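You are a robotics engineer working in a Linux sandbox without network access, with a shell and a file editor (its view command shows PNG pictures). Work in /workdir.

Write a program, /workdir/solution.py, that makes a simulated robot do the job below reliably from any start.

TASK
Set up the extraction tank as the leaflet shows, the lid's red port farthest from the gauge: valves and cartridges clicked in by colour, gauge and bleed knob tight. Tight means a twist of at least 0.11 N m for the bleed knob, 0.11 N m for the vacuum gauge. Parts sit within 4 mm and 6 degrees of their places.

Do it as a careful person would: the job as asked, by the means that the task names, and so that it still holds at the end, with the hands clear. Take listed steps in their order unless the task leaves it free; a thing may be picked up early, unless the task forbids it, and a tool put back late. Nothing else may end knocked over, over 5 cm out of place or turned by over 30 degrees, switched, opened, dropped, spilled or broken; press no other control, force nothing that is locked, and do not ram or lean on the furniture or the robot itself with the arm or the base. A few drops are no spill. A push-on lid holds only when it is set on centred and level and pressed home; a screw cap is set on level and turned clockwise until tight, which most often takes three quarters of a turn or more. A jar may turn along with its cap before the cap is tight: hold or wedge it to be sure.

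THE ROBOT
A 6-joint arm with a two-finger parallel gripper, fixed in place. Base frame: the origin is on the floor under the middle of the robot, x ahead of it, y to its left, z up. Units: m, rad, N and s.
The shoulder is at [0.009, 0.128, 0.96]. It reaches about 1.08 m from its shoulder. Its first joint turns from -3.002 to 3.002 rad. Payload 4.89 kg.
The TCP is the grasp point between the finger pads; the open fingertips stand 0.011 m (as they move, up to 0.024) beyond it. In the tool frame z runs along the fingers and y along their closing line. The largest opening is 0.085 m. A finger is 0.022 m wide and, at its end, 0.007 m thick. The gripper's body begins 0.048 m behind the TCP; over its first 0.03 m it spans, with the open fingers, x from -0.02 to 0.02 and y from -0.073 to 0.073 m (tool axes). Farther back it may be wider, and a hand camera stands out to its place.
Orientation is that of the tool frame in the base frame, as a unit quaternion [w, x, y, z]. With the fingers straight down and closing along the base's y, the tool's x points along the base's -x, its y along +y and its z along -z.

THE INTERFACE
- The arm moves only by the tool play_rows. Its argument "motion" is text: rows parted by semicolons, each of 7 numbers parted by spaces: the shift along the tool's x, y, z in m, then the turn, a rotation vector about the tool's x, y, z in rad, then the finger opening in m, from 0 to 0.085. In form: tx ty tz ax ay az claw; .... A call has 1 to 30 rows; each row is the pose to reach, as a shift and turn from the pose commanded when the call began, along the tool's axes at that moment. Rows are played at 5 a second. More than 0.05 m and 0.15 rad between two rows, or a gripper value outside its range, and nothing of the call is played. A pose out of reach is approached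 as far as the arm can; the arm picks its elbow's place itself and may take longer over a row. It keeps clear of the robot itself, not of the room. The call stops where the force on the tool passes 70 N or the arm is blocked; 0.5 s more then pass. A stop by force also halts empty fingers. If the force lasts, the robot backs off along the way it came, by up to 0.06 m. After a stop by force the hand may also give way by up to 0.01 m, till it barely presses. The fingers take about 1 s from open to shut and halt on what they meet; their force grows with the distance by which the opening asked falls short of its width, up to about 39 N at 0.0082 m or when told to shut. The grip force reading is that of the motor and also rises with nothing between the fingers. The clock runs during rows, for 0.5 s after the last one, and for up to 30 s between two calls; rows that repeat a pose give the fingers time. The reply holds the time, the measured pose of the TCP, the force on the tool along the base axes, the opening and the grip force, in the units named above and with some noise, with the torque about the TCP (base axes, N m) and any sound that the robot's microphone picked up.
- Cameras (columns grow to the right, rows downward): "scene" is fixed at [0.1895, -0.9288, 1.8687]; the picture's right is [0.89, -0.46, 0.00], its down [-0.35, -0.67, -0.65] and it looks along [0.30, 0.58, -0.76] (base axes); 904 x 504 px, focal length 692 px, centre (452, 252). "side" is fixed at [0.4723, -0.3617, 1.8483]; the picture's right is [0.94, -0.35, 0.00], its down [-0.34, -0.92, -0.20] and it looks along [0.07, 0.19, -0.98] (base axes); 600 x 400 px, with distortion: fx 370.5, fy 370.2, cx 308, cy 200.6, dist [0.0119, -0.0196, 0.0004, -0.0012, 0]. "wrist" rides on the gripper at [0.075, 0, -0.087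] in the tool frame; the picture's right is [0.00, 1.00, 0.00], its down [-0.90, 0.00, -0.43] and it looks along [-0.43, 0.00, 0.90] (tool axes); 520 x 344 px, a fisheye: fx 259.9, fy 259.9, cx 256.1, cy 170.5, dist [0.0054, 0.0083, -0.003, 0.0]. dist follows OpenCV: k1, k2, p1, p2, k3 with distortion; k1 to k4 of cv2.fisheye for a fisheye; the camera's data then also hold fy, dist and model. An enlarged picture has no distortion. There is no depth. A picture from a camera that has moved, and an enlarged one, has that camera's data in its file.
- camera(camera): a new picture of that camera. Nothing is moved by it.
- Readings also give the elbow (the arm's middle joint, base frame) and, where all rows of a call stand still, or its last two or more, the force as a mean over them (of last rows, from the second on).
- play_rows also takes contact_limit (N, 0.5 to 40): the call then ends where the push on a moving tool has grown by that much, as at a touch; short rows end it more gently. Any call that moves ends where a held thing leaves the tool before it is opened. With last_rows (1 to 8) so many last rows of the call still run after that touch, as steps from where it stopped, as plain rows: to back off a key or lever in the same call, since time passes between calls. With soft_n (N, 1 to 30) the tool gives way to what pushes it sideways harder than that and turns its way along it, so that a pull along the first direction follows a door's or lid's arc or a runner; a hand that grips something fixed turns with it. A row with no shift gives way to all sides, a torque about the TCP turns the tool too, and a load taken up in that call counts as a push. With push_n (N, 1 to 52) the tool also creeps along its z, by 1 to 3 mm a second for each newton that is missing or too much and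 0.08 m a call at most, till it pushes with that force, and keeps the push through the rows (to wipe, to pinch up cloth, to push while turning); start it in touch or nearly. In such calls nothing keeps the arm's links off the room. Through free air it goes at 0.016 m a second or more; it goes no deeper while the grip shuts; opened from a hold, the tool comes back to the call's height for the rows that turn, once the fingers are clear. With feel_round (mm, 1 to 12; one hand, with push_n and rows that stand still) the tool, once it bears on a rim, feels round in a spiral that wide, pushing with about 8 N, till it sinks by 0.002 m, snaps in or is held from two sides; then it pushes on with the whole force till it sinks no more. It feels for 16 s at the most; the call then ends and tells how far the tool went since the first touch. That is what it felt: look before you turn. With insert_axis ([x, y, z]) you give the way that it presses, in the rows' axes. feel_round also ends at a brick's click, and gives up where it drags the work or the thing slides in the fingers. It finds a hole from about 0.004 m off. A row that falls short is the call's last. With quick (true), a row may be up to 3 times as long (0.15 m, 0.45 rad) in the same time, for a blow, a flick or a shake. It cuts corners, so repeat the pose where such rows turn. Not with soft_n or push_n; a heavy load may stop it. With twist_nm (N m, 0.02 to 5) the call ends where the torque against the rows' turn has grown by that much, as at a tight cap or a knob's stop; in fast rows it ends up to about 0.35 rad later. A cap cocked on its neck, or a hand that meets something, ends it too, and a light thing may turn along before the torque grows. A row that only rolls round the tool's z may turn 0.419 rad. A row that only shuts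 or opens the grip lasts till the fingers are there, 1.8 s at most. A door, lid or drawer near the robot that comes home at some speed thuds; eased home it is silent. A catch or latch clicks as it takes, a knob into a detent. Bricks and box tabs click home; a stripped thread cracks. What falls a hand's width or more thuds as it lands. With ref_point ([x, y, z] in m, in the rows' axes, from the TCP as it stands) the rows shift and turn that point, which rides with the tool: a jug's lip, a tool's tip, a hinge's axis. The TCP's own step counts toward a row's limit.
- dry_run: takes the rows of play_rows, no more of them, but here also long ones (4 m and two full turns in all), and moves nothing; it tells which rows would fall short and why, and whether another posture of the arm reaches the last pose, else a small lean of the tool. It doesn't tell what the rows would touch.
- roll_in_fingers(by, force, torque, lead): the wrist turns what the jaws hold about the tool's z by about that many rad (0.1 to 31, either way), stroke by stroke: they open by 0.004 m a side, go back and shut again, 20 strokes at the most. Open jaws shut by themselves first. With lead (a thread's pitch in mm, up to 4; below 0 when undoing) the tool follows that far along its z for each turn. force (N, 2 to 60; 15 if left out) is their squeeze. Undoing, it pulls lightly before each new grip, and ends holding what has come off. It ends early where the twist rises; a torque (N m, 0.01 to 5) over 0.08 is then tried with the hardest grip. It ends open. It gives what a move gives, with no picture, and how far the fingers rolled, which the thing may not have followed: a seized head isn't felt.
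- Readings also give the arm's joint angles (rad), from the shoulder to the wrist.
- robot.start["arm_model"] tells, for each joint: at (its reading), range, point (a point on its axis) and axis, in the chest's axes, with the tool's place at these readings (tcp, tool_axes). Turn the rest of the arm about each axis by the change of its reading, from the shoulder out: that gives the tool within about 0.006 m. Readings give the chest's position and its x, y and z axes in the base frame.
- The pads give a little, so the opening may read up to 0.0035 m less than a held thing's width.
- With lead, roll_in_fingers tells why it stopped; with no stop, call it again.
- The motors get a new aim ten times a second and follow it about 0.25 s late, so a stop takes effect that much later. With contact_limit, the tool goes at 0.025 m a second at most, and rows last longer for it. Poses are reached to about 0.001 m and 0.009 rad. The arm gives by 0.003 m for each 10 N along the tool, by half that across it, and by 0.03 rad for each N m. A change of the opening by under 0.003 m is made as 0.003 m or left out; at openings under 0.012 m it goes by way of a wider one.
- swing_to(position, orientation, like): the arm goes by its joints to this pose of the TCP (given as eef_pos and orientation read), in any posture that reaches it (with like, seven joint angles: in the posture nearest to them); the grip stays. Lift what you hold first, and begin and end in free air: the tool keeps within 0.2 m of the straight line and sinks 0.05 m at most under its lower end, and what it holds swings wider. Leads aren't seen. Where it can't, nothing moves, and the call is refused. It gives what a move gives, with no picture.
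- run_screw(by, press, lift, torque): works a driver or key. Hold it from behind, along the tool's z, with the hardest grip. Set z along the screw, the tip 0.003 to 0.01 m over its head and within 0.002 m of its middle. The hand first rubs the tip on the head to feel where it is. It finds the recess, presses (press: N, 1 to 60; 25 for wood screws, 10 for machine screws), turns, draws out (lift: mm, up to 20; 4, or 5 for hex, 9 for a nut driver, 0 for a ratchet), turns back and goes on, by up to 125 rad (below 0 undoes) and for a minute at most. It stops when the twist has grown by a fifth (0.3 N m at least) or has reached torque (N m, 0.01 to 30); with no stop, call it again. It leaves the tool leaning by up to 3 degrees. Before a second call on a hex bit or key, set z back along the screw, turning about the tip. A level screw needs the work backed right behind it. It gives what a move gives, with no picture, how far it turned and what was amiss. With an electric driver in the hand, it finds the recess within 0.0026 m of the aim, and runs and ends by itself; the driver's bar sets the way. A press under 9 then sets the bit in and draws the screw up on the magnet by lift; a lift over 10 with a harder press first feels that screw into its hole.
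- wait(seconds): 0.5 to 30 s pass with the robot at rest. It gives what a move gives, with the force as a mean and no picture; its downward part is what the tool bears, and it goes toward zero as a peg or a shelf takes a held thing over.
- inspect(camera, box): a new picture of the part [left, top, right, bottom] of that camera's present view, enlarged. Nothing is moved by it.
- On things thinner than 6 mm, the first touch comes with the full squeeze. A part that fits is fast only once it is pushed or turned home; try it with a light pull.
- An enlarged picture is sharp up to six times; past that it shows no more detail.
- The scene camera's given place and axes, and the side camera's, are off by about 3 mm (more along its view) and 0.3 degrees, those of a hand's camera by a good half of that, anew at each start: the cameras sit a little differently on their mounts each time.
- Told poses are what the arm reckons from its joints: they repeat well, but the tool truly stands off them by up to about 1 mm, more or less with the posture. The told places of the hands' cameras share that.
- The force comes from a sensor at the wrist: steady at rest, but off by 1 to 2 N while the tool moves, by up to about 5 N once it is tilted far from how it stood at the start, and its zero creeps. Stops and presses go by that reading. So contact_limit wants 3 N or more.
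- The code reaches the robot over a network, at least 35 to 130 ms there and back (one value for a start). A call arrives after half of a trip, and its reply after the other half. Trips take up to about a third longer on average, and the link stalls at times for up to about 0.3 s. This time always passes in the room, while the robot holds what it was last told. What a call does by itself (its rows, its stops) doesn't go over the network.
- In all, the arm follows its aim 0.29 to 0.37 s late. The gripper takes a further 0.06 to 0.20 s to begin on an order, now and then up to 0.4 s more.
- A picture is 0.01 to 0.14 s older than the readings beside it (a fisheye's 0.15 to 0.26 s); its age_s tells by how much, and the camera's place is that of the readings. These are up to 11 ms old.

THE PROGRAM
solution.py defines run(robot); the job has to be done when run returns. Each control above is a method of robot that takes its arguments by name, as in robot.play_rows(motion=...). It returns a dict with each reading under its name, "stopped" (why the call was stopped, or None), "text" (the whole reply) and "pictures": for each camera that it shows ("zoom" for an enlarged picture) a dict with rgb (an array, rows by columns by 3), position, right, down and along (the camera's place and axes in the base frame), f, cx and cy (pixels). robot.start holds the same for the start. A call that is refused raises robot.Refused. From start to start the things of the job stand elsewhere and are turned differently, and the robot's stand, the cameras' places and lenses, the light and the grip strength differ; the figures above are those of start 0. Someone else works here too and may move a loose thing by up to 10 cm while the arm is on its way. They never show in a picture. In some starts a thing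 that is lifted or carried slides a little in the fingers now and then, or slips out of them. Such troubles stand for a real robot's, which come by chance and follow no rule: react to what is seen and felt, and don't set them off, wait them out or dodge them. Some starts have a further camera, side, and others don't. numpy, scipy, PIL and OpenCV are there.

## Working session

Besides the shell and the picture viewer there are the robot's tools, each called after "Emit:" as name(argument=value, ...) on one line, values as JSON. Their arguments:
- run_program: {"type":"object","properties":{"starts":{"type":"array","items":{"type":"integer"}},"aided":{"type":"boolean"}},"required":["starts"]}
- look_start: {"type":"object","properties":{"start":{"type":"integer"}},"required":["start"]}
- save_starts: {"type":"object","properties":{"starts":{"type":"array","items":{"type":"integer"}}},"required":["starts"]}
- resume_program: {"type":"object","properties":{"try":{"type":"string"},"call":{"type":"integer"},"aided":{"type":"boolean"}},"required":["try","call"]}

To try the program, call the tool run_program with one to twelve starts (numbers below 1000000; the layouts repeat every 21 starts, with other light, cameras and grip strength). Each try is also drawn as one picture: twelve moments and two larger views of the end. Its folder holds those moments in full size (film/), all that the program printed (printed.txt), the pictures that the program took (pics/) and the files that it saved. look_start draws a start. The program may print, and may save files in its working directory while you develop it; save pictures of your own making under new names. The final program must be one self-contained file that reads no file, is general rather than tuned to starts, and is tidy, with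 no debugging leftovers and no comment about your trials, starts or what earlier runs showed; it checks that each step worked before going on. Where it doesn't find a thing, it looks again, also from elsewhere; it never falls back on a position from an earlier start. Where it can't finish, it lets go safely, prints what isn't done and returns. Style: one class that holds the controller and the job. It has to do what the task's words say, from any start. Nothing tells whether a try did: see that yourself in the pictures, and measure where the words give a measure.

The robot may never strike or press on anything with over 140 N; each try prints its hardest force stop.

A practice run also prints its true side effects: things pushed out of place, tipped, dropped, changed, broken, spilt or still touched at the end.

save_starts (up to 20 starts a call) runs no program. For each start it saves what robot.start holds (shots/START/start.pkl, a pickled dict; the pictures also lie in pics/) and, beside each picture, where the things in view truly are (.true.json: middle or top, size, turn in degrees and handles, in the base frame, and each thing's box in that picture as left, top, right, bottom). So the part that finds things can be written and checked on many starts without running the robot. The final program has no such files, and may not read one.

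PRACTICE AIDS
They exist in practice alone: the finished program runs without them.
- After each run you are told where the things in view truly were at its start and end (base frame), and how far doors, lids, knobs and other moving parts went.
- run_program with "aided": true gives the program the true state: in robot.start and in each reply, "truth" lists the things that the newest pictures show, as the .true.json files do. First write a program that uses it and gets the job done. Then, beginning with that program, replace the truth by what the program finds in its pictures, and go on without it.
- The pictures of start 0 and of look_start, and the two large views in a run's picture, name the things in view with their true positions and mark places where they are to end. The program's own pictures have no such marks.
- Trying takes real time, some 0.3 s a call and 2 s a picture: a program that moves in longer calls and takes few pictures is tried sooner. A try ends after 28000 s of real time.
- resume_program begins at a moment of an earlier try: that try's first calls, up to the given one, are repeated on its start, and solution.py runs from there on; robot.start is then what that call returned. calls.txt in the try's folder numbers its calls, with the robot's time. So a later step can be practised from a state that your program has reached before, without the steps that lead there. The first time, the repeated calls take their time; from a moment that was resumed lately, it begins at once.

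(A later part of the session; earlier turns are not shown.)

```bash
cd /workdir && cat src/a_head.py src/bb_grips.py
```

```text
"""Sets up the extraction tank in the order of its leaflet.

Bleed knob, gauge, vial holder, vials, lid, valves, cartridges. Things are found by matching
their shapes to pictures of the hand camera, grips are planned against these shapes, and each
step is checked by force, sound or sight before the next one begins.

A pose is a 4 x 4 matrix in the base frame. Shapes are written in millimetres; all else is in
metres, radians and newtons.
"""
import contextlib
import functools
import itertools
from types import SimpleNamespace as Record

import cv2
import numpy as np
from scipy.spatial.transform import Rotation

MM = 1e-3
X, Y, Z = np.eye(3)
SURFACES = ('red', 'yellow', 'green', 'blue', 'brass', 'brown', 'black', 'white', 'hole', 'mat', 'grey')
MAT_COLOUR = np.array([86, 136, 140])
ORDER = ('knob', 'gauge', 'holder', 'vial', 'lid', 'valve', 'cartridge')
LID_PORTS = {'red': 72, 'yellow': 32, 'green': -32, 'blue': -72}
TANK_PORTS = {'bleed knob': (-26, -130, 50), 'vacuum gauge': (18, -130, 50)}
VIAL_HOLES = {'vial 1': 72, 'vial 2': 32, 'vial 3': -32, 'vial 4': -72}
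THREAD_LEAD = 1.5 * MM / (2 * np.pi)
TIGHT = 0.11


class Trouble(Exception):
    """A step of the job did not work."""


# ---------------------------------------------------------------- geometry

def frame(position=(0, 0, 0), turn=(0, 0, 0)):
    """The pose with this position and this rotation vector or matrix."""
    pose = np.eye(4)
    pose[:3, :3] = turn if np.ndim(turn) == 2 else cv2.Rodrigues(np.array(turn, float))[0]
    pose[:3, 3] = position
    return pose


def inverse(pose):
    return frame(-pose[:3, :3].T @ pose[:3, 3], pose[:3, :3].T)


def apply(pose, points):
    return np.asarray(points) @ pose[:3, :3].T + pose[:3, 3]


def rotation_vector(pose):
    return Rotation.from_matrix(pose[:3, :3]).as_rotvec()


def unit(vector):
    return vector / (np.linalg.norm(vector, axis=-1, keepdims=True) + 1e-12)


def raised(pose, height):
    return frame(height * Z) @ pose


def nudged(pose, step, pivot):
    """The pose after a shift step[:3] and a turn step[3:] about pivot, all in its own axes."""
    return pose @ frame(pivot + step[:3], step[3:]) @ frame(-pivot)


def lean(pose):
    """The angle between the pose's z and the vertical."""
    return np.arccos(np.clip(pose[2, 2], -1, 1))


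def heading(pose):
    return np.arctan2(pose[1, 0], pose[0, 0])


def level_grid(low, high, cell):
    """Points at height zero that fill the rectangle between two corners."""
    ticks = [np.arange(first, last, cell) for first, last in zip(low, high)]
    return np.stack(np.meshgrid(*ticks, [0.0], indexing='ij'), -1)[:, :, 0]


# ---------------------------------------------------------------- shapes

def prism(colour, z, half, at=(0, 0), edges='all'):
    """An upright cylinder (half is its radius) or box (half is its half size in x and y).

    edges tells which of its edges show: 'all', only the 'top', all but the top ('foot') or 'none'.
    """
    is_round = np.ndim(half) == 0
    half = np.broadcast_to(half, 2) * MM
    at = np.array(at) * MM
    if is_round:
        angles = np.linspace(0, 2 * np.pi, 20, endpoint=False)
        outline = np.c_[np.cos(angles), np.sin(angles)] * half
    else:
        outline = np.array([(1, 1), (-1, 1), (-1, -1), (1, -1)]) * half
    corners = np.array([(*point, level * MM) for level in z for point in outline + at])
    return Record(colour=colour, low=z[0] * MM, high=z[1] * MM, half=half, at=at,
                  radius=half[0] if is_round else 0.0, corners=corners, edges=edges)


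def shape(kind, prisms, anchor=0, grip=None, flat=False, least=0.4):
    """A thing's shape.

    anchor is the prism by which it is spotted, grip the radius and the span along z of what to
    hold it by, and least the match from which on it counts as seen.
    """
    corners = np.vstack([part.corners for part in prisms])
    middle = (corners.min(0) + corners.max(0)) / 2
    return Record(kind=kind, prisms=prisms, anchor=prisms[anchor], grip=grip and np.array(grip) * MM,
                  flat=flat, least=least, corners=corners, middle=middle,
                  size=np.linalg.norm(corners - middle, axis=1).max())


def valve_shape(colour):
    return shape('valve', [prism('white', (0, 20), 2.5), prism(colour, (20, 36), 8.35),
                           prism(None, (36, 36), 4.2, edges='top')], 1, (8.35, 20, 36))


def cartridge_shape(colour):
    return shape('cartridge', [prism('white', (0, 9), 2.1), prism('white', (9, 43), 7.85),
                               prism(colour, (43, 67), 7.85), prism('white', (67, 72.5), 7.85, edges='none'),
                               prism('white', (72.5, 74), 10)], 2, (7.85, 9, 72))


KNOB = shape('knob', [prism('brass', (0, 10), 5), prism('brass', (10, 14), 7),
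                      prism('brass', (14, 26), 10.8)], 2, (10.8, 14, 26), least=0.3)
GAUGE = shape('gauge', [prism('brass', (0, 10), 5), prism('brass', (10, 24), 7),
                        prism('black', (24, 41.5), 21, edges='foot'), prism('white', (42, 42), 19.2, edges='top')],
              2, (21, 24, 42))
VIAL_MOUTH = shape('mouth', [prism('brown', (56, 56), 8.7, edges='top')])
VIAL = shape('vial', [prism(None, (0, 1.5), 9, edges='none'), prism('brown', (1.5, 56), 10), VIAL_MOUTH.anchor],
             1, (10, 0, 56), least=0.2)
HOLDER = shape('holder', [prism('white', (-22, -20), (33, 88), edges='top'),
                          prism('white', (-22, 0), (20, 92), edges='top'),
                          *[prism('hole', (0.01, 0.01), 10.55, (0, y), edges='top') for y in VIAL_HOLES.values()],
                          prism('white', (0, 28), 4.5, edges='none'),
                          prism('white', (28, 44), 8, edges='none')], 3, (8, 28, 44), flat=True)
LID = shape('lid', [prism(None, (-18, -10), (35, 95), edges='none'),
                    prism('white', (-10, 0), (44, 104), edges='top'),
                    *[prism(colour, (0.01, 0.01), 12.35, (0, y), edges='top') for colour, y in LID_PORTS.items()],
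                    *[prism(None, (0.02, 0.02), 4, (0, y), edges='top') for y in LID_PORTS.values()],
                    prism('black', (0, 22), 7.8, edges='none')], 2, (7.8, 0, 22), flat=True)
TANK = shape('tank', [prism('white', (0, 38), (42, 22), (0, -124), edges='top'),
                      *[prism('brass', (38, z), 10, (x, y)) for x, y, z in TANK_PORTS.values()],
                      *[prism(None, (z, z), 6.3, (x, y), edges='top') for x, y, z in TANK_PORTS.values()],
                      prism(None, (14, 24), (5, 13), (0, -159), edges='none'),
                      *[prism('glass', (0, 80), (3, 102), (x, 0), edges='none') for x in (-39, 39)],
                      *[prism('glass', (0, 80), (42, 3), (0, y), edges='none') for y in (-99, 99)]], 1, flat=True)
RIM = shape('rim', [prism('glass', (80, 80), (42, 102), edges='top'),
                    prism('glass', (37, 37), (42, 22), (0, -124), edges='top')], flat=True)
MAT = shape('mat', [prism('mat', (-8, 0), (164.5, 379), (-64.5, -19), edges='none'),
                    prism('grey', (0, 23), (10, 88), (-115, 250), edges='top'),
                    prism('grey', (0, 12), (10, 88), (-125, -288), edges='top'),
                    prism('grey', (0, 13), (12.5, 52.5), (-45, -300), edges='top'),
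                    prism('grey', (0, 14), (17.7, 95.7), (-195, -288), edges='top'),
                    *[prism('grey', (0, 10), (33, 6), (-22, y), edges='none') for y in (195, 295)]], flat=True)
LEAFLET = shape('leaflet', [prism('white', (0, 300), (2, 250))])
LEAFLET_PLACE = frame((0.13, -0.01, -0.008), 0.55 * Y)


def outline_distance(part, points):
    """The signed distance of points from a prism's outline, seen along z."""
    excess = np.abs(points[..., :2] - part.at) - part.half + part.radius
    outside = np.hypot(np.maximum(excess[..., 0], 0), np.maximum(excess[..., 1], 0))
    return outside + np.minimum(np.maximum(excess[..., 0], excess[..., 1]), 0) - part.radius


def prism_distance(part, points):
    """The signed distance of points from a prism."""
    across = outline_distance(part, points)
    along = np.maximum(part.low - points[..., 2], points[..., 2] - part.high)
    return np.hypot(np.maximum(across, 0), np.maximum(along, 0)) + np.minimum(np.maximum(across, along), 0)


def hidden(prisms, points, eye):
    """Which of the points the prisms hide from the eye."""
    rays = unit(eye - points)
    rise = np.where(np.abs(rays[:, 2]) < 1e-6, 1e-6, rays[:, 2])
    covered = np.zeros(len(points), bool)
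    for part in prisms:
        if part.colour == 'glass' or part.high == part.low:
            continue
        ends = (np.array([[part.low - 1e-5], [part.high + 1e-5]]) - points[:, 2]) / rise
        first, last = np.maximum(ends.min(0), 0.5 * MM), np.minimum(ends.max(0), 1.0)
        nearest = np.sum((part.at - points[:, :2]) * rays[:, :2], 1) / (np.sum(rays[:, :2] ** 2, 1) + 1e-9)
        probes = points + rays * np.array([first, last, np.clip(nearest, first, last)])[..., None]
        covered |= (first <= last) & (outline_distance(part, probes).min(0) < -0.1 * MM)
    return covered


def visible_edges(model, eye, spacing):
    """Points on the edges that a shape shows to the eye, with the edges' directions there."""
    lines = []

    def add_line(start, end):
        steps = np.linspace(0.08, 0.92, max(2, int(np.linalg.norm(end - start) / spacing)))[:, None]
        lines.append(np.hstack([start + steps * (end - start), np.tile(unit(end - start), (len(steps), 1))]))

    for part in model.prisms:
        if part.edges == 'none':
            continue
        if not part.radius:
            for start, end in zip(part.corners[4:], np.roll(part.corners[4:], 1, 0)):
                add_line(start, end)
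            continue
        angles = np.linspace(0, 2 * np.pi, max(12, int(6.3 * part.radius / spacing)), endpoint=False)
        ring = np.c_[np.cos(angles), np.sin(angles), 0 * angles]
        for level in {'all': (part.low, part.high), 'top': (part.high,), 'foot': (part.low,)}[part.edges]:
            if part.high > part.low or eye[2] > level:
                lines.append(np.hstack([ring * part.radius + (*part.at, level), np.cross(Z, ring)]))
        offset = np.r_[eye[:2] - part.at, 0]
        ratio = part.radius / (np.linalg.norm(offset) + 1e-9)
        if part.edges != 'top' and ratio < 0.7:
            for side in (-1, 1):
                out = part.radius * (ratio * unit(offset) + side * np.sqrt(1 - ratio ** 2) * np.cross(Z, unit(offset)))
                add_line(out + (*part.at, part.low), out + (*part.at, part.high))
    edges = np.vstack(lines)
    return edges[~hidden(model.prisms, edges[:, :3], eye)]


# ---------------------------------------------------------------- the hand

def fingertip(opening):
    """How far the fingertips stand beyond the TCP."""
    return np.sqrt(0.0571 ** 2 - (opening / 2 - 0.005) ** 2) - 0.0329


def finger_boxes(opening):
    """Opposite corners, in the tool frame, of boxes round the pads and links of both fingers."""
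    half, tip = opening / 2, fingertip(opening)
    boxes = [((-0.011, half, tip - 0.038), (0.011, half + 0.007, tip)),
             ((-0.008, half + 0.007, tip - 0.038), (0.008, half + 0.013, tip - 0.006)),
             ((-0.015, half + 0.002, tip - 0.06), (0.015, half + 0.031, tip - 0.036)),
             ((-0.02, 0, -0.1), (0.02, max(0.056, half + 0.031), tip - 0.058))]
    return [np.array(box) * (1, side, 1) for box in boxes for side in (1, -1)]


def box_points(box, spacing):
    """Points on the faces of a box."""
    ticks = [np.linspace(a, b, 2 + int(abs(b - a) / spacing)) for a, b in box.T]
    grid = np.array(list(itertools.product(*ticks)))
    return grid[np.isclose(grid[:, None], box).any((1, 2))]


@functools.lru_cache(None)
def gap_points(width):
    """Points in the tool frame round the space between the pads."""
    tip = fingertip(width)
    return box_points(np.array([(-0.011, -width / 2 - 0.003, tip - 0.02), (0.011, width / 2 + 0.003, tip)]), 0.004)


@functools.lru_cache(None)
def hand_points(opening):
    """Points in the tool frame on the ends of the fingers, and on the rest of the hand and its camera."""
    boxes = finger_boxes(opening) + [np.array([(0.04, -0.016, -0.125), (0.1, 0.016, -0.08)]),
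                                     np.array([(-0.06, -0.02, -0.12), (-0.03, 0.02, -0.078)])]
    barrel = [(0.04 * np.cos(angle), 0.04 * np.sin(angle), z)
              for angle in np.arange(0, 6.28, 0.35) for z in np.arange(-0.2, -0.07, 0.012)]
    return (np.vstack([box_points(box, 0.004) for box in boxes[:4]]),
            np.vstack([box_points(box, 0.012) for box in boxes[4:]] + [barrel]))


# ---------------------------------------------------------------- grips

RELIEF_CORNER = np.array([-0.45, -0.8])
FINGER_MARGINS = (1, 2, 3, 5)


def relief(mat, obstacles):
    """Maps, in cells of 1 mm, of how high things stand on the bench, widened by various margins.

    The bench's ends, its back and the leaflet count as walls.
    """
    cells = level_grid(RELIEF_CORNER, -RELIEF_CORNER, MM)
    leaflet = np.where(np.abs(cells[..., 1]) < 0.26, (cells[..., 0] - 0.115) * 1.7, -1)
    heights = np.maximum(np.minimum(leaflet, 0.27), -0.008).astype(np.float32)
    heights[(cells[..., 0] > 0.36) | (np.abs(cells[..., 1] + 0.01) > 0.63) & (cells[..., 0] > -0.35)] = 1
    slices = []
    for model, pose in [(MAT, mat)] + obstacles:
        local = inverse(mat) @ pose
        for part in model.prisms:
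            bottom, top = np.split(apply(local, part.corners), 2)
            count = int((part.high - part.low) * np.sin(lean(local)) / 0.005) + 1
            rings = np.linspace(bottom, top, count + 1)
            slices += [np.vstack(pair) for pair in zip(rings, rings[1:])]
    for points in sorted(slices, key=lambda points: points[:, 2].max()):
        fill_hull(heights, (points[:, :2] - RELIEF_CORNER)[:, ::-1] / MM, points[:, 2].max())
    widened = {margin: cv2.dilate(heights, cv2.getStructuringElement(cv2.MORPH_ELLIPSE, (2 * margin + 1,) * 2))
               for margin in (*FINGER_MARGINS, 8)}
    widened[55] = cv2.dilate(heights, np.ones((111, 111), np.uint8))
    return Record(origin=inverse(mat), heights=widened)


def headroom(ground, points, margin):
    """How high the points are above all that stands within a margin, in mm, of them."""
    local = apply(ground.origin, points)
    heights = ground.heights[margin]
    cells = np.clip(np.rint((local[..., :2] - RELIEF_CORNER) / MM).astype(int), 0, np.array(heights.shape) - 1)
    return local[..., 2] - heights[cells[..., 0], cells[..., 1]]


def is_clear(model, tool, finger_points):
    """Whether fingers that hold a thing by its grip keep off its other parts."""
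    boxes = np.sort(finger_boxes(2 * model.grip[0] + MM), axis=1) + np.array([[-1], [1]]) * (0.002, 0, 0.002)
    corners = apply(inverse(tool), model.corners)[:, None]
    return (not ((corners > boxes[:, 0]) & (corners < boxes[:, 1])).all(2).any()
            and min(prism_distance(part, finger_points).min() for part in model.prisms) > 0)


def across_grips(model):
    """Ways to hold a thing with the fingers closing across its axis.

    Each has the tool's pose in the thing's frame, the angle between tool and axis, and a
    measure of how firmly it holds.
    """
    radius, low, high = model.grip
    tip = fingertip(2 * radius)
    axis = np.arange(low + 0.5 * MM, high, MM)[:, None] * Z
    fingers = np.vstack(hand_points(2 * radius + MM))
    widest = 45 if model.flat else 150
    angles = [sign * angle for angle in (15, 30, 37.5, 45, 52.5, 60, 75, 90, 120, 135, 150) for sign in (1, -1)]
    grips = []
    for angle in np.radians([0] + [angle for angle in angles if abs(angle) <= widest]):
        corner = np.array([-0.011 * np.sign(np.tan(angle + 1e-6)), 0, tip])
        depths = [11] if angle == 0 else [8, 11] if abs(angle) < 0.3 else [5, 6, 7, 8.5, 11]
        is_obtuse = abs(angle) > 2
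        stations = np.arange(low, high + 0.012, (high - low) / 8) - 0.012 * is_obtuse
        for depth, station in itertools.product(np.array(depths) * MM, stations):
            tool = frame((np.sign(angle + 1e-6) * depth, 0, station + MM), (np.pi - angle) * Y) @ frame(-corner)
            local = apply(inverse(tool), axis)
            held = axis[(np.abs(local[:, 0]) < 0.011) & (np.abs(local[:, 2] - tip + 0.0185) < 0.0185), 2]
            points = apply(tool, fingers)
            if len(held) >= (4 if is_obtuse else 7) and is_clear(model, tool, points):
                firmness = 3 * min(len(held), 14) / 14 + 2 * min(depth / 0.007, 1)
                grips.append(Record(tool=tool, angle=angle, width=2 * radius, firmness=firmness, depth=depth,
                                    foot=points[:, 2].min(), middle=held.mean()))
    return grips


def rough_grips(model):
    """Ways to pinch a lying thing from any side, good enough to carry it out of a tight spot."""
    surface = np.vstack([np.linspace(*np.split(part.corners, 2), 12).reshape(-1, 3) for part in model.prisms])
    middle = anchor_point(model) if model.kind == 'valve' else model.middle
    grips = []
    for roll, offset in itertools.product(np.radians(np.arange(0, 360, 15)), np.arange(-9, 10, 3) * MM):
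        upright = frame(middle, -np.pi / 2 * Y) @ frame(turn=roll * Z) @ frame(offset * X)
        local = apply(inverse(upright), surface)
        across = local[np.abs(local[:, 0]) < 0.012, 1]
        if (width := np.ptp(across)) > 0.079:
            continue
        for depth, tilt in ((0.005, 0), (0.003, 0), (0.0035, 0.28), (0.0035, -0.28)):
            tool = upright @ frame((0, across.min() + width / 2, depth), tilt * Y) @ frame(-fingertip(width) * Z)
            firmness = np.cos(4 * roll) + 500 * (depth - abs(offset * tilt)) - 200 * abs(offset)
            grips.append(Record(tool=tool, angle=None, width=width, firmness=firmness))
    return grips


def spun(pose, count):
    """A round thing's pose turned about its axis in equal steps, the first with its y level."""
    level = np.arctan2(-pose[2, 1], -pose[2, 0]) if not is_standing(pose) else 0.0
    return [pose @ frame(turn=(level + angle) * Z) for angle in np.linspace(0, 2 * np.pi, count, endpoint=False)]


def centred(in_hand, grip):
    """A thing's pose in the tool frame once the closing fingers have squared it up."""
    if grip.angle is None:
        return in_hand
    axis, pivot = in_hand[:3, 2], apply(in_hand, grip.middle * Z)
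    return frame(pivot * (1, 0, 1), np.cross(axis, unit(axis * (1, 0, 1)))) @ frame(-pivot) @ in_hand
```

```bash
cd /workdir && cat src/b_vision.py
```

```text
# ---------------------------------------------------------------- pictures

def ramp(values, low, high):
    return np.clip((values - low) / (high - low), 0, 1)


def surface_maps(rgb, pixel):
    """For each of SURFACES, how much each pixel looks like it, from -100 to 100; pixel is a pixel's size."""
    hue, saturation, value = cv2.split(cv2.cvtColor(cv2.GaussianBlur(rgb, (0, 0), 0.6), cv2.COLOR_RGB2HSV))

    def tint(middle, spread, least):
        off = np.abs((hue - middle + 180) % 360 - 180)
        return ramp(off, spread + 3, spread - 3) * ramp(saturation, least - 0.1, least + 0.1) * ramp(value, 0.06, 0.14)

    reach = int(0.03 / pixel) | 1
    around = cv2.morphologyEx(value, cv2.MORPH_CLOSE, np.ones((reach, reach), np.uint8))
    pale = ramp(saturation, 0.26, 0.14)
    maps = dict(red=tint(357, 14, 0.45), yellow=tint(54, 13, 0.45), green=tint(125, 32, 0.4),
                blue=tint(225, 17, 0.5), brass=tint(58, 28, 0.38), brown=0.35 + 0.65 * tint(19, 13, 0.35),
                black=ramp(value, 0.42, 0.26) * ramp(saturation * value, 0.085, 0.05),
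                white=pale * ramp(value, 0.35, 0.55), mat=tint(186, 20, 0.25),
                hole=ramp(value / (around + 0.01), 0.9, 0.75) * ramp(saturation, 0.45, 0.3),
                grey=ramp(saturation, 0.33, 0.2))
    return np.array([np.int8(200 * maps[name] - 100) for name in SURFACES])


def make_view(picture, distance, gains=1.0):
    """A picture without distortion, made ready for matching things about that far away."""
    camera = frame(picture['position'], np.array([picture['right'], picture['down'], picture['along']]).T)
    view = Record(rgb=picture['rgb'], told=camera, camera=camera, f=picture['f'], pixel=distance / picture['f'],
                  centre=np.array([picture['cx'], picture['cy']]) - 0.5, clear=np.ones(picture['rgb'].shape[:2], np.uint8))
    develop(view, gains)
    return view


def develop(view, gains):
    """Works out the colours of a view, with gains for red, green and blue."""
    rgb = np.float32(np.minimum(view.rgb * gains / 255, 1))
    view.lab = cv2.GaussianBlur(cv2.cvtColor(rgb, cv2.COLOR_RGB2Lab), (0, 0), 0.8)
    view.maps = surface_maps(rgb, view.pixel)
    view.vivid = view.maps[:SURFACES.index('white')].max(0) > 20


def balance(views):
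    """The gains that undo the brightness and colour cast of the light, judged by the mat."""
    pixels = [view.rgb[(view.maps[SURFACES.index('mat')] > 0) & (view.clear > 0)] for view in views]
    return MAT_COLOUR / np.median(np.vstack(pixels + [MAT_COLOUR]), 0)


def project(view, points):
    local = (points - view.camera[:3, 3]) @ view.camera[:3, :3]
    return view.centre + view.f * local[..., :2] / np.maximum(local[..., 2:], 0.01)


def sample(image, pixels):
    """The image's values at a two-dimensional array of pixel positions; zero outside it."""
    return cv2.remap(image, pixels.astype(np.float32), None, cv2.INTER_LINEAR)


def fill_hull(image, pixels, value):
    cv2.fillConvexPoly(image, cv2.convexHull(np.clip(pixels * 16, -1e5, 1e5).astype(np.int32)), value, shift=4)


def blank(view, mask, model, pose):
    """Clears the pixels of a thing in a mask."""
    for part in model.prisms:
        if part.colour != 'glass':
            fill_hull(mask, project(view, apply(pose, part.corners)), 0)


def claim_pixels(view, model, pose):
    """Marks the pixels of a thing as explained, but for those of coloured things lying on its white parts."""
    for part in model.prisms:
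        if part.colour != 'glass':
            covered = np.zeros_like(view.clear)
            fill_hull(covered, project(view, apply(pose, part.corners)), 1)
            view.unclaimed[(covered > 0) & ~(view.vivid & (model.flat and part.colour in ('white', None)))] = 0


def share_in_view(view, model, pose):
    return sample(view.clear, project(view, apply(pose, model.corners))[None]).mean()


def colour_match(model, pose, views):
    """The area over which the views agree with the shape's colours less that where they don't,
    and that as a share of all that is seen of it. White counts less, as many things are white,
    and brown glass need not show when seen from its end."""
    agreed = seen = anchor_seen = anchor_whole = 0.0
    anchor_label = SURFACES.index(model.anchor.colour) + 1
    for view in views:
        pixels = project(view, apply(pose, model.corners))
        low = np.maximum(pixels.min(0), 0).astype(int)
        high = np.minimum(pixels.max(0) + 2, view.clear.shape[::-1]).astype(int)
        if (high <= low).any():
            continue
        window = np.s_[low[1]:high[1], low[0]:high[0]]
        eye = (view.camera[:3, 3] - pose[:3, 3]) @ pose[:3, 2]
        outlines = np.split(pixels - low, np.cumsum([len(part.corners) for part in model.prisms])[:-1])
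        labels = np.zeros((high - low)[::-1], np.uint8)
        for part, outline in sorted(zip(model.prisms, outlines),
                                    key=lambda pair: -max(pair[0].low - eye, eye - pair[0].high)):
            if part.colour != 'glass' and (part.high > part.low or eye > part.high):
                fill_hull(labels, outline, SURFACES.index(part.colour) + 1 if part.colour else 0)
        anchor_whole += np.count_nonzero(labels * view.clear[window] == anchor_label)
        labels *= view.unclaimed[window]
        anchor_seen += np.count_nonzero(labels == anchor_label)
        distance = np.linalg.norm(apply(pose, model.middle) - view.camera[:3, 3])
        area = (distance / view.f) ** 2
        for colour in {part.colour for part in model.prisms} & set(SURFACES):
            index = SURFACES.index(colour)
            values = view.maps[index][window][labels == index + 1]
            if colour == 'brown' and abs(eye - model.middle[2]) > 0.9 * distance:
                values = np.maximum(values, -5)
            weight = area * (1.0 if colour != 'white' else 0.7 if model.kind == 'gauge' else 0.25)
            agreed += weight * values.sum(dtype=int) / 100
            seen += weight * len(values)
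    return agreed, agreed / (seen + 1e-9) * (1 if model.flat else ramp(anchor_seen / (anchor_whole + 1), 0.1, 0.35))


def climb(score, pose, pivot, steps, rounds=3):
    """Moves a pose to where a score is highest, by ever smaller steps along and about its own axes."""
    best = score(pose)
    moves = [move for move in np.diag(steps) if move.any()]
    for scale in 0.5 ** np.arange(rounds):
        for _ in range(12):
            before = best
            for move in moves:
                for sign in (scale, -scale):
                    trial = nudged(pose, sign * move, pivot)
                    if (value := score(trial)) > best:
                        best, pose = value, trial
                        break
            if best == before:
                break
    return pose


def fit_colours(model, pose, views, steps, rounds=3):
    """Moves a pose to where the shape's colours match best."""
    pivot = model.middle if model.flat else anchor_point(model)
    return climb(lambda trial: colour_match(model, trial, views)[0], pose, pivot, steps, rounds)


def fit_rim(pose, views, reach):
    """Fits the tank's pose to the outline of its glass rim and block, which are paler than the mat.

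    Gives the pose and the share of the outline in view that shows so.
    """
    edges = visible_edges(RIM, Z, 3 * MM)
    edges = edges[np.abs(edges[:, 1] + RIM.anchor.half[1]) > MM]
    points, outward = edges[:, :3], np.cross(Z, edges[:, 3:])
    chromas = [np.linalg.norm(view.lab[..., 1:], axis=2) + 3 for view in views]

    def contrasts(trial, gaps, shifts=np.zeros(1)):
        """How much paler it is inside than outside each point, shifted across its edge, and how often it is seen."""
        total = count = 0
        middles = points + shifts[:, None, None] * np.abs(outward)
        for (view, chroma), gap in itertools.product(zip(views, chromas), gaps):
            outside, inside = (project(view, apply(trial, middles + side * MM * outward)) for side in (gap, -gap))
            seen = np.sum((apply(inverse(trial), view.camera[:3, 3]) - points) * outward, 1) < 0.004
            seen = seen * sample(view.inner, outside) * sample(view.inner, inside)
            total += seen * np.clip(1 - sample(chroma, inside) / (sample(chroma, outside) + 1e-6), -0.3, 0.3)
            count += seen
        return total, count

    shifts = np.arange(-reach, reach, MM)
    trials = []
    for angle in np.arange(-6 * reach, 6 * reach, 0.008):
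        turned = pose @ frame(turn=angle * Z)
        sums = contrasts(turned, (1, 2.5, 4.5), shifts)[0] @ np.abs(outward[:, :2])
        trials.append((sums.max(0).sum(), turned @ frame(np.r_[shifts[sums.argmax(0)], 0])))
    pose = climb(lambda trial: contrasts(trial, (0.3, 0.6))[0].sum(), max(trials, key=lambda pair: pair[0])[1],
                 RIM.middle, [0.5 * MM, 0.5 * MM, 0, 0, 0, 0.004], 4)
    total, count = contrasts(pose, (1,))
    return pose, total.sum() / (0.3 * count.sum() + 1)


def anchor_point(model):
    return np.r_[model.anchor.at, (model.anchor.low + model.anchor.high) / 2]


def measure_edges(model, pose, view, reach):
    """Looks for the shape's edges within reach of where the pose puts them.

    Gives the edge points, the edges' normals in the picture, how far along these the edges
    were found in pixels, and how distinct they were.
    """
    eye = apply(inverse(pose), view.camera[:3, 3])
    pixel = np.linalg.norm(eye - model.middle) / view.f
    edges = visible_edges(model, eye, max(0.8 * MM, 4 * pixel))
    points = apply(pose, edges[:, :3])
    pixels = project(view, points)
    usable = sample(view.inner, pixels[None])[0] > 0
    points, pixels, edges = points[usable], pixels[usable], edges[usable]
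    if not len(points):
        return points, pixels, np.zeros(0), np.zeros(0)
    along = unit(project(view, points + 1e-4 * edges[:, 3:] @ pose[:3, :3].T) - pixels)
    normals = np.c_[-along[:, 1], along[:, 0]]
    span = max(2.0, reach / pixel)
    offsets = np.arange(-np.ceil(span) - 1, np.ceil(span) + 1.1, 0.5)
    lines = pixels[:, None] + normals[:, None] * offsets[:, None]
    profile = sum(sample(view.lab, lines + shift * along[:, None]) for shift in (-1.5, 0, 1.5)) / 3
    slope = np.linalg.norm((profile[:, 2:] - profile[:, :-2]) * (0.7, 1, 1), axis=2)
    left, middle, right = slope[:, :-2], slope[:, 1:-1], slope[:, 2:]
    peaks = np.sqrt(middle) * (middle >= left) * (middle >= right) * np.exp(-(offsets[2:-2] / span) ** 2)
    best = np.arange(len(points)), peaks.argmax(1)
    fine = (right - left)[best] / (4 * np.maximum((2 * middle - left - right)[best], 1e-6))
    strength = ramp(middle[best], 0.6, 3.0) * (peaks[best] > 0)
    return points, normals, offsets[2:-2][best[1]] + np.clip(fine, -0.5, 0.5), strength


def edge_equations(model, pose, view, reach):
    """Weighted linear equations for a nudge of the pose (6 columns) and of the camera (6 more),
    scaled to the error that an edge may well have."""
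    points, normals, offsets, strength = measure_edges(model, pose, view, reach)
    local = apply(inverse(view.camera), points)
    gradient = view.f / local[:, 2:] * np.c_[normals, -np.sum(normals * local[:, :2], 1) / local[:, 2]]
    own = gradient @ view.camera[:3, :3].T @ pose[:3, :3]
    arm = apply(inverse(pose), points) - model.middle
    matrix = np.hstack([own, np.cross(arm, own), -gradient, -np.cross(local, gradient)])
    error = np.maximum(0.7, 0.4 * reach * view.f / local[:, 2])
    return matrix / error[:, None], offsets / error, strength * min(0.5, 100 / (len(points) + 1))


def robust_step(matrix, offsets, strength, drift, spread):
    """Solves edge equations, distrusting large offsets, with the total drift kept within spread."""
    step = np.zeros(len(spread))
    for width in (3, 2, 1, 1):
        weights = strength / (1 + ((offsets - matrix @ step) / width) ** 2) ** 2
        step = np.linalg.solve(matrix.T @ (matrix * weights[:, None]) + np.diag(spread ** -2.0),
                               matrix.T @ (weights * offsets) - drift / spread ** 2)
    return step


def fit_edges(model, pose, views, spread, reaches=(2.0, 1.2, 0.8, 0.5, 0.4)):
    """Fits a pose to the edges in the views; spread is how far it may be off along and about its axes."""
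    drift = np.zeros(6)
    for reach in reaches:
        matrix, offsets, strength = map(np.concatenate, zip(*[
            edge_equations(model, pose, view, reach * MM) for view in views]))
        step = robust_step(matrix[:, :6], offsets, strength, drift, np.array(spread))
        pose, drift = nudged(pose, step, model.middle), drift + step
    return pose


def fit_camera(things, views, correction, reaches):
    """Fits the poses of level things and the hand camera's place on its mount together.

    Gives the new correction of the camera's told place, and sets the views' cameras by it.
    """
    spread = np.r_[np.tile([0.005, 0.005, 0.005, 1e-4, 1e-4, 0.05], len(things)), [0.002] * 3, [0.003] * 3]
    for reach in reaches:
        for view in views:
            view.camera = view.told @ correction
        rows = []
        for (index, thing), view in itertools.product(enumerate(things), views):
            matrix, offsets, strength = edge_equations(thing.model, thing.pose, view, reach * MM)
            own = np.kron(np.eye(len(things))[index], matrix[:, :6])
            rows.append((np.hstack([own, matrix[:, 6:]]), offsets, strength))
        drift = np.r_[np.zeros(6 * len(things)), correction[:3, 3], rotation_vector(correction)]
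        steps = robust_step(*map(np.concatenate, zip(*rows)), drift, spread).reshape(-1, 6)
        for thing, step in zip(things, steps):
            thing.pose = nudged(thing.pose, step, thing.model.middle)
        correction = correction @ frame(steps[-1, :3], steps[-1, 3:])
    return correction


def edge_match(model, pose, views):
    """The share of the shape's visible edges that the views show."""
    found = []
    for view in views:
        _, _, offsets, strength = measure_edges(model, pose, view, 0.5 * MM)
        found.append(strength * (np.abs(offsets) < max(0.9, 0.35 * MM / view.pixel)))
    found = np.concatenate(found)
    return found.mean() if len(found) else 0.0


def spots(model, views, region, count):
    """The places where the views best agree on a patch of the colour and size of the shape's anchor.

    region is the mat's pose, two opposite corners of a rectangle in its plane, and a height above it.
    """
    origin, low, high, floor = region
    cell = 2.5 * MM
    levels = floor + (np.arange(0.008, 0.035, 0.005) if model.flat else np.arange(0, 0.066, 0.006))
    grid = level_grid(low, high, cell)
    radii = np.hypot(*np.mgrid[-12:13, -12:13]) * cell / model.anchor.radius
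    is_ring = model.kind == 'gauge'
    kernel = np.exp(-((radii - 0.85) / 0.15) ** 2 if is_ring else -2 * radii ** 2)
    images = []
    for view in views:
        image = np.float32(np.maximum(view.maps[SURFACES.index(model.anchor.colour)], 0) * view.unclaimed / 100)
        image = cv2.blur(cv2.dilate(image, np.ones((5, 5))) if is_ring else image, (3, 3))
        images.append(np.dstack([image, view.unclaimed.astype(np.float32)]))
    volume = []
    for level in levels:
        points = apply(origin, grid + level * Z)
        seen = sum(sample(image, project(view, points)) for view, image in zip(views, images))
        volume.append(cv2.filter2D(seen[..., 0] / np.maximum(seen[..., 1] + 0.2, 2), -1, kernel / kernel.sum()))
    volume = np.array(volume)
    places = []
    while len(places) < count and volume.max() > 0.12:
        k, i, j = np.unravel_index(volume.argmax(), volume.shape)
        places.append(apply(origin, grid[i, j] + levels[k] * Z))
        volume[:, np.linalg.norm(grid - grid[i, j], axis=2) < 1.2 * model.anchor.radius + 6 * MM] = 0
    return places


def guesses_at(model, place):
    """The poses, coarsely, in which a thing may be when its anchor was spotted at a place."""
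    if model.flat:
        return [frame(place, angle * Z) @ frame(-anchor_point(model)) for angle in np.radians(np.arange(0, 360, 7.5))]
    turns = [frame(turn=angle * Z) @ frame(turn=tip * Y)
             for tip, step in ((np.pi / 2, 22.5), (np.pi / 4, 45)) for angle in np.radians(np.arange(0, 360, step))]
    poses = [frame(place) @ turn @ frame(-anchor_point(model)) for turn in turns + [frame(), frame(turn=np.pi * Y)]]
    return poses + [raised(pose, share * (model.anchor.low - model.anchor.high))
                    for pose in poses[-2:] for share in (0.25, 0.5)]


def is_standing(pose):
    return abs(pose[2, 2]) > np.cos(0.35)


def stood_up(model, pose):
    """A thing's pose with its z set exactly vertical."""
    turn = frame(turn=heading(pose) * Z) @ frame(turn=np.pi * X * (pose[2, 2] < 0))
    return frame(apply(pose, anchor_point(model))) @ turn @ frame(-anchor_point(model))


def best_views(model, pose, views, count=4):
    """The views that show a thing from nearest by."""
    showing = [view for view in views if share_in_view(view, model, pose) > 0.6]
    return sorted(showing, key=lambda view: np.linalg.norm(view.camera[:3, 3] - pose[:3, 3]))[:count]


def match(model, pose, views):
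    """How well the views show a shape at a pose, from 0 to 1."""
    return (max(colour_match(model, pose, views)[1], 0) + edge_match(model, pose, views)) / 2


def fit(model, pose, views, may_tilt):
    """Fits a pose by colours and then by edges; gives it with how well it matches."""
    tilt = 0.16 * may_tilt + 1e-4
    if model.flat:
        steps, spread = [3 * MM, 3 * MM, 4 * MM, 0, 0, 0.04], [0.01, 0.01, 0.01, tilt, tilt, 0.1]
    else:
        steps, spread = [2.5 * MM, 2.5 * MM, 3 * MM, *[0.16 * may_tilt] * 2, 0], [0.003, 0.003, 0.003, tilt, tilt, 1e-4]
    pose = fit_colours(model, pose, views, steps)
    pose = fit_edges(model, pose, views, spread, (5, 4, 3, 3, 2, 2) if model.flat else (3, 2.5))
    pose = fit_edges(model, pose, views, spread)
    return pose, match(model, pose, views)


def settle(model, pose, views):
    """Fits a roughly known pose of a thing at rest, taking it to stand straight unless it clearly doesn't."""
    if not is_standing(pose):
        leaning = fit(model, pose, views, True)
        if not is_standing(leaning[0]):
            return leaning
        pose = leaning[0]
    straight = fit(model, stood_up(model, pose), views, False)
    if model.kind == 'tank':
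        return straight
    leaning = fit(model, pose if model.flat else straight[0], views, True)
    return leaning if leaning[1] > straight[1] + 0.05 else straight


def fit_held(model, pose, views):
    """Fits the pose of a thing that may have slid in the fingers, which close along its y if it is round."""
    if model.flat:
        return fit_edges(model, pose, views, [0.002, 0.002, 0.002, 0.05, 0.05, 0.05], (3, 2, 1.2, 0.8, 0.5, 0.3))
    fits = [fit_edges(model, pose @ frame((x * MM, 0, z * MM)), views, [7e-4, 2e-4, 8e-4, 0.003, 0.01, 1e-4],
                      (1.5, 1, 0.6, 0.4)) for x in (0, -2.5, 2.5) for z in (0, -4, 4)]
    return max(fits, key=lambda trial: match(model, trial, views)
               - 25 * np.linalg.norm(apply(trial, model.middle) - apply(pose, model.middle)))


def mouth_up(pose, views):
    """A vial's pose, or else the vial end for end, whichever puts its mouth where the views show a lip."""
    def evidence(trial):
        facing = [view for view in views if unit(apply(inverse(trial), view.camera[:3, 3]) - VIAL_MOUTH.middle)[2] > 0.4]
        return edge_match(VIAL_MOUTH, trial, facing) - (0.2 if is_standing(trial) else 0.3) if facing else 0.0

    poses = [settle(VIAL, nudged(pose, np.r_[0, 0, 0, turn * X], VIAL.middle), views)[0] for turn in (0, np.pi)]
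    log('mouth', [round(float(evidence(p)), 2) for p in poses])
    return max(poses, key=evidence)


def oddness(model, pose, region):
    """How much a pose speaks against itself: upside down, aslant, floating, or sunk into the bench or a stand."""
    mat, _, _, floor = region
    local = inverse(mat) @ pose
    corners, body = apply(local, model.corners), apply(local, model.anchor.corners)
    on_bench = np.min(corners[:, 2] - MAT.anchor.low * (outline_distance(MAT.anchor, corners) > -0.004))
    on_stand = 0 if is_standing(pose) else min(prism_distance(stand, body).min() for stand in MAT.prisms[1:])
    return (0.12 * (pose[2, 2] < -0.94) + 0.06 * (0.5 < abs(pose[2, 2]) < 0.94) + 0.2 * ramp(on_stand, -0.002, -0.006)
            + 0.3 * ramp(on_bench, -0.003, -0.012) + 0.3 * ramp(corners[:, 2].min() - floor, 0.016, 0.04))


def search(model, views, region, known=()):
    """The pose, clear of known things, at which a shape best matches the views within a region
    of the bench, and how well it does."""
    places = spots(model, views, region, {'holder': 20, 'gauge': 12}.get(model.kind, 7))
    guesses = []
    for place in places:
        near = sorted(views, key=lambda view: np.linalg.norm(view.camera[:3, 3] - place))
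        near = [view for view in near if sample(view.clear, project(view, place)[None, None])[0, 0]][:4]
        scored = sorted(((colour_match(model, pose, near)[0] / max(len(near), 2), pose)
                         for pose in guesses_at(model, place)), key=lambda pair: -pair[0])
        guesses += scored[:1] + [pair for pair in scored if pair[1][2, 2] > 0.99 and pair is not scored[0]][:1]

    def judged(pose):
        if len(near := best_views(model, pose, views)) < 2:
            return None, 0.0
        pose, quality = settle(model, pose, near)
        if any(overlap(model, pose, *other) for other in known):
            return None, 0.0
        return pose, quality - oddness(model, pose, region)

    guesses = sorted(guesses, key=lambda pair: -pair[0])[:24 if model.kind == 'gauge' else 7]
    results = [judged(pose) for _, pose in guesses]
    pose, quality = max([(None, 0.0)] + results, key=lambda pair: pair[1])
    if pose is None or model.flat:
        return pose, quality
    turns = [np.pi * X] if is_standing(pose) else [pose[2, :3] * quarter * np.pi / 2 for quarter in (1, 2, 3)]
    rivals = [nudged(pose, np.r_[0, 0, 0, turn], anchor_point(model)) for turn in turns]
    doubtful = [apply(pose, anchor_point(model))] * (model.kind in ('knob', 'gauge'))
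    for place in doubtful + places[:int(quality < 1.6 * model.least)]:
        rivals += [rival for rival in guesses_at(model, place)[:26] if abs(rival[2, 2]) > 0.99]
        rivals += guesses_at(model, place)[:16:2]
    return max([(pose, quality)] + [judged(rival) for rival in rivals], key=lambda pair: pair[1])


def overlap(first, first_pose, second, second_pose):
    """Whether two shapes would stand in one another."""
    def inside(model, pose, point):
        return min(prism_distance(part, apply(inverse(pose), point)) for part in model.prisms) < 3 * MM

    return (inside(first, first_pose, apply(second_pose, anchor_point(second)))
            or inside(second, second_pose, apply(first_pose, anchor_point(first))))


def identify(things, views, regions, known):
    """Searches some regions for things, the most distinct first, each claiming its pixels."""
    found = {}
    while things:
        distinct = [thing for thing in things if found.get(id(thing.model), (None, 0))[1] > 0.65]
        for thing in distinct or things:
            if id(thing.model) not in found:
                found[id(thing.model)] = max((search(thing.model, views, region, known) for region in regions),
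                                             key=lambda pair: pair[1])
        thing = max(distinct or things, key=lambda thing: found[id(thing.model)][1] - thing.model.least)
        pose, quality = found.pop(id(thing.model))
        if quality < thing.model.least:
            return
        thing.pose, known = pose, known + [(thing.model, pose)]
        for view in views:
            claim_pixels(view, thing.model, pose)
        things = [other for other in things if other is not thing]
        found = {id(other.model): rival for other in things if (rival := found.get(id(other.model)))
                 and rival[1] > 0.65 and not overlap(thing.model, pose, other.model, rival[0])}
```

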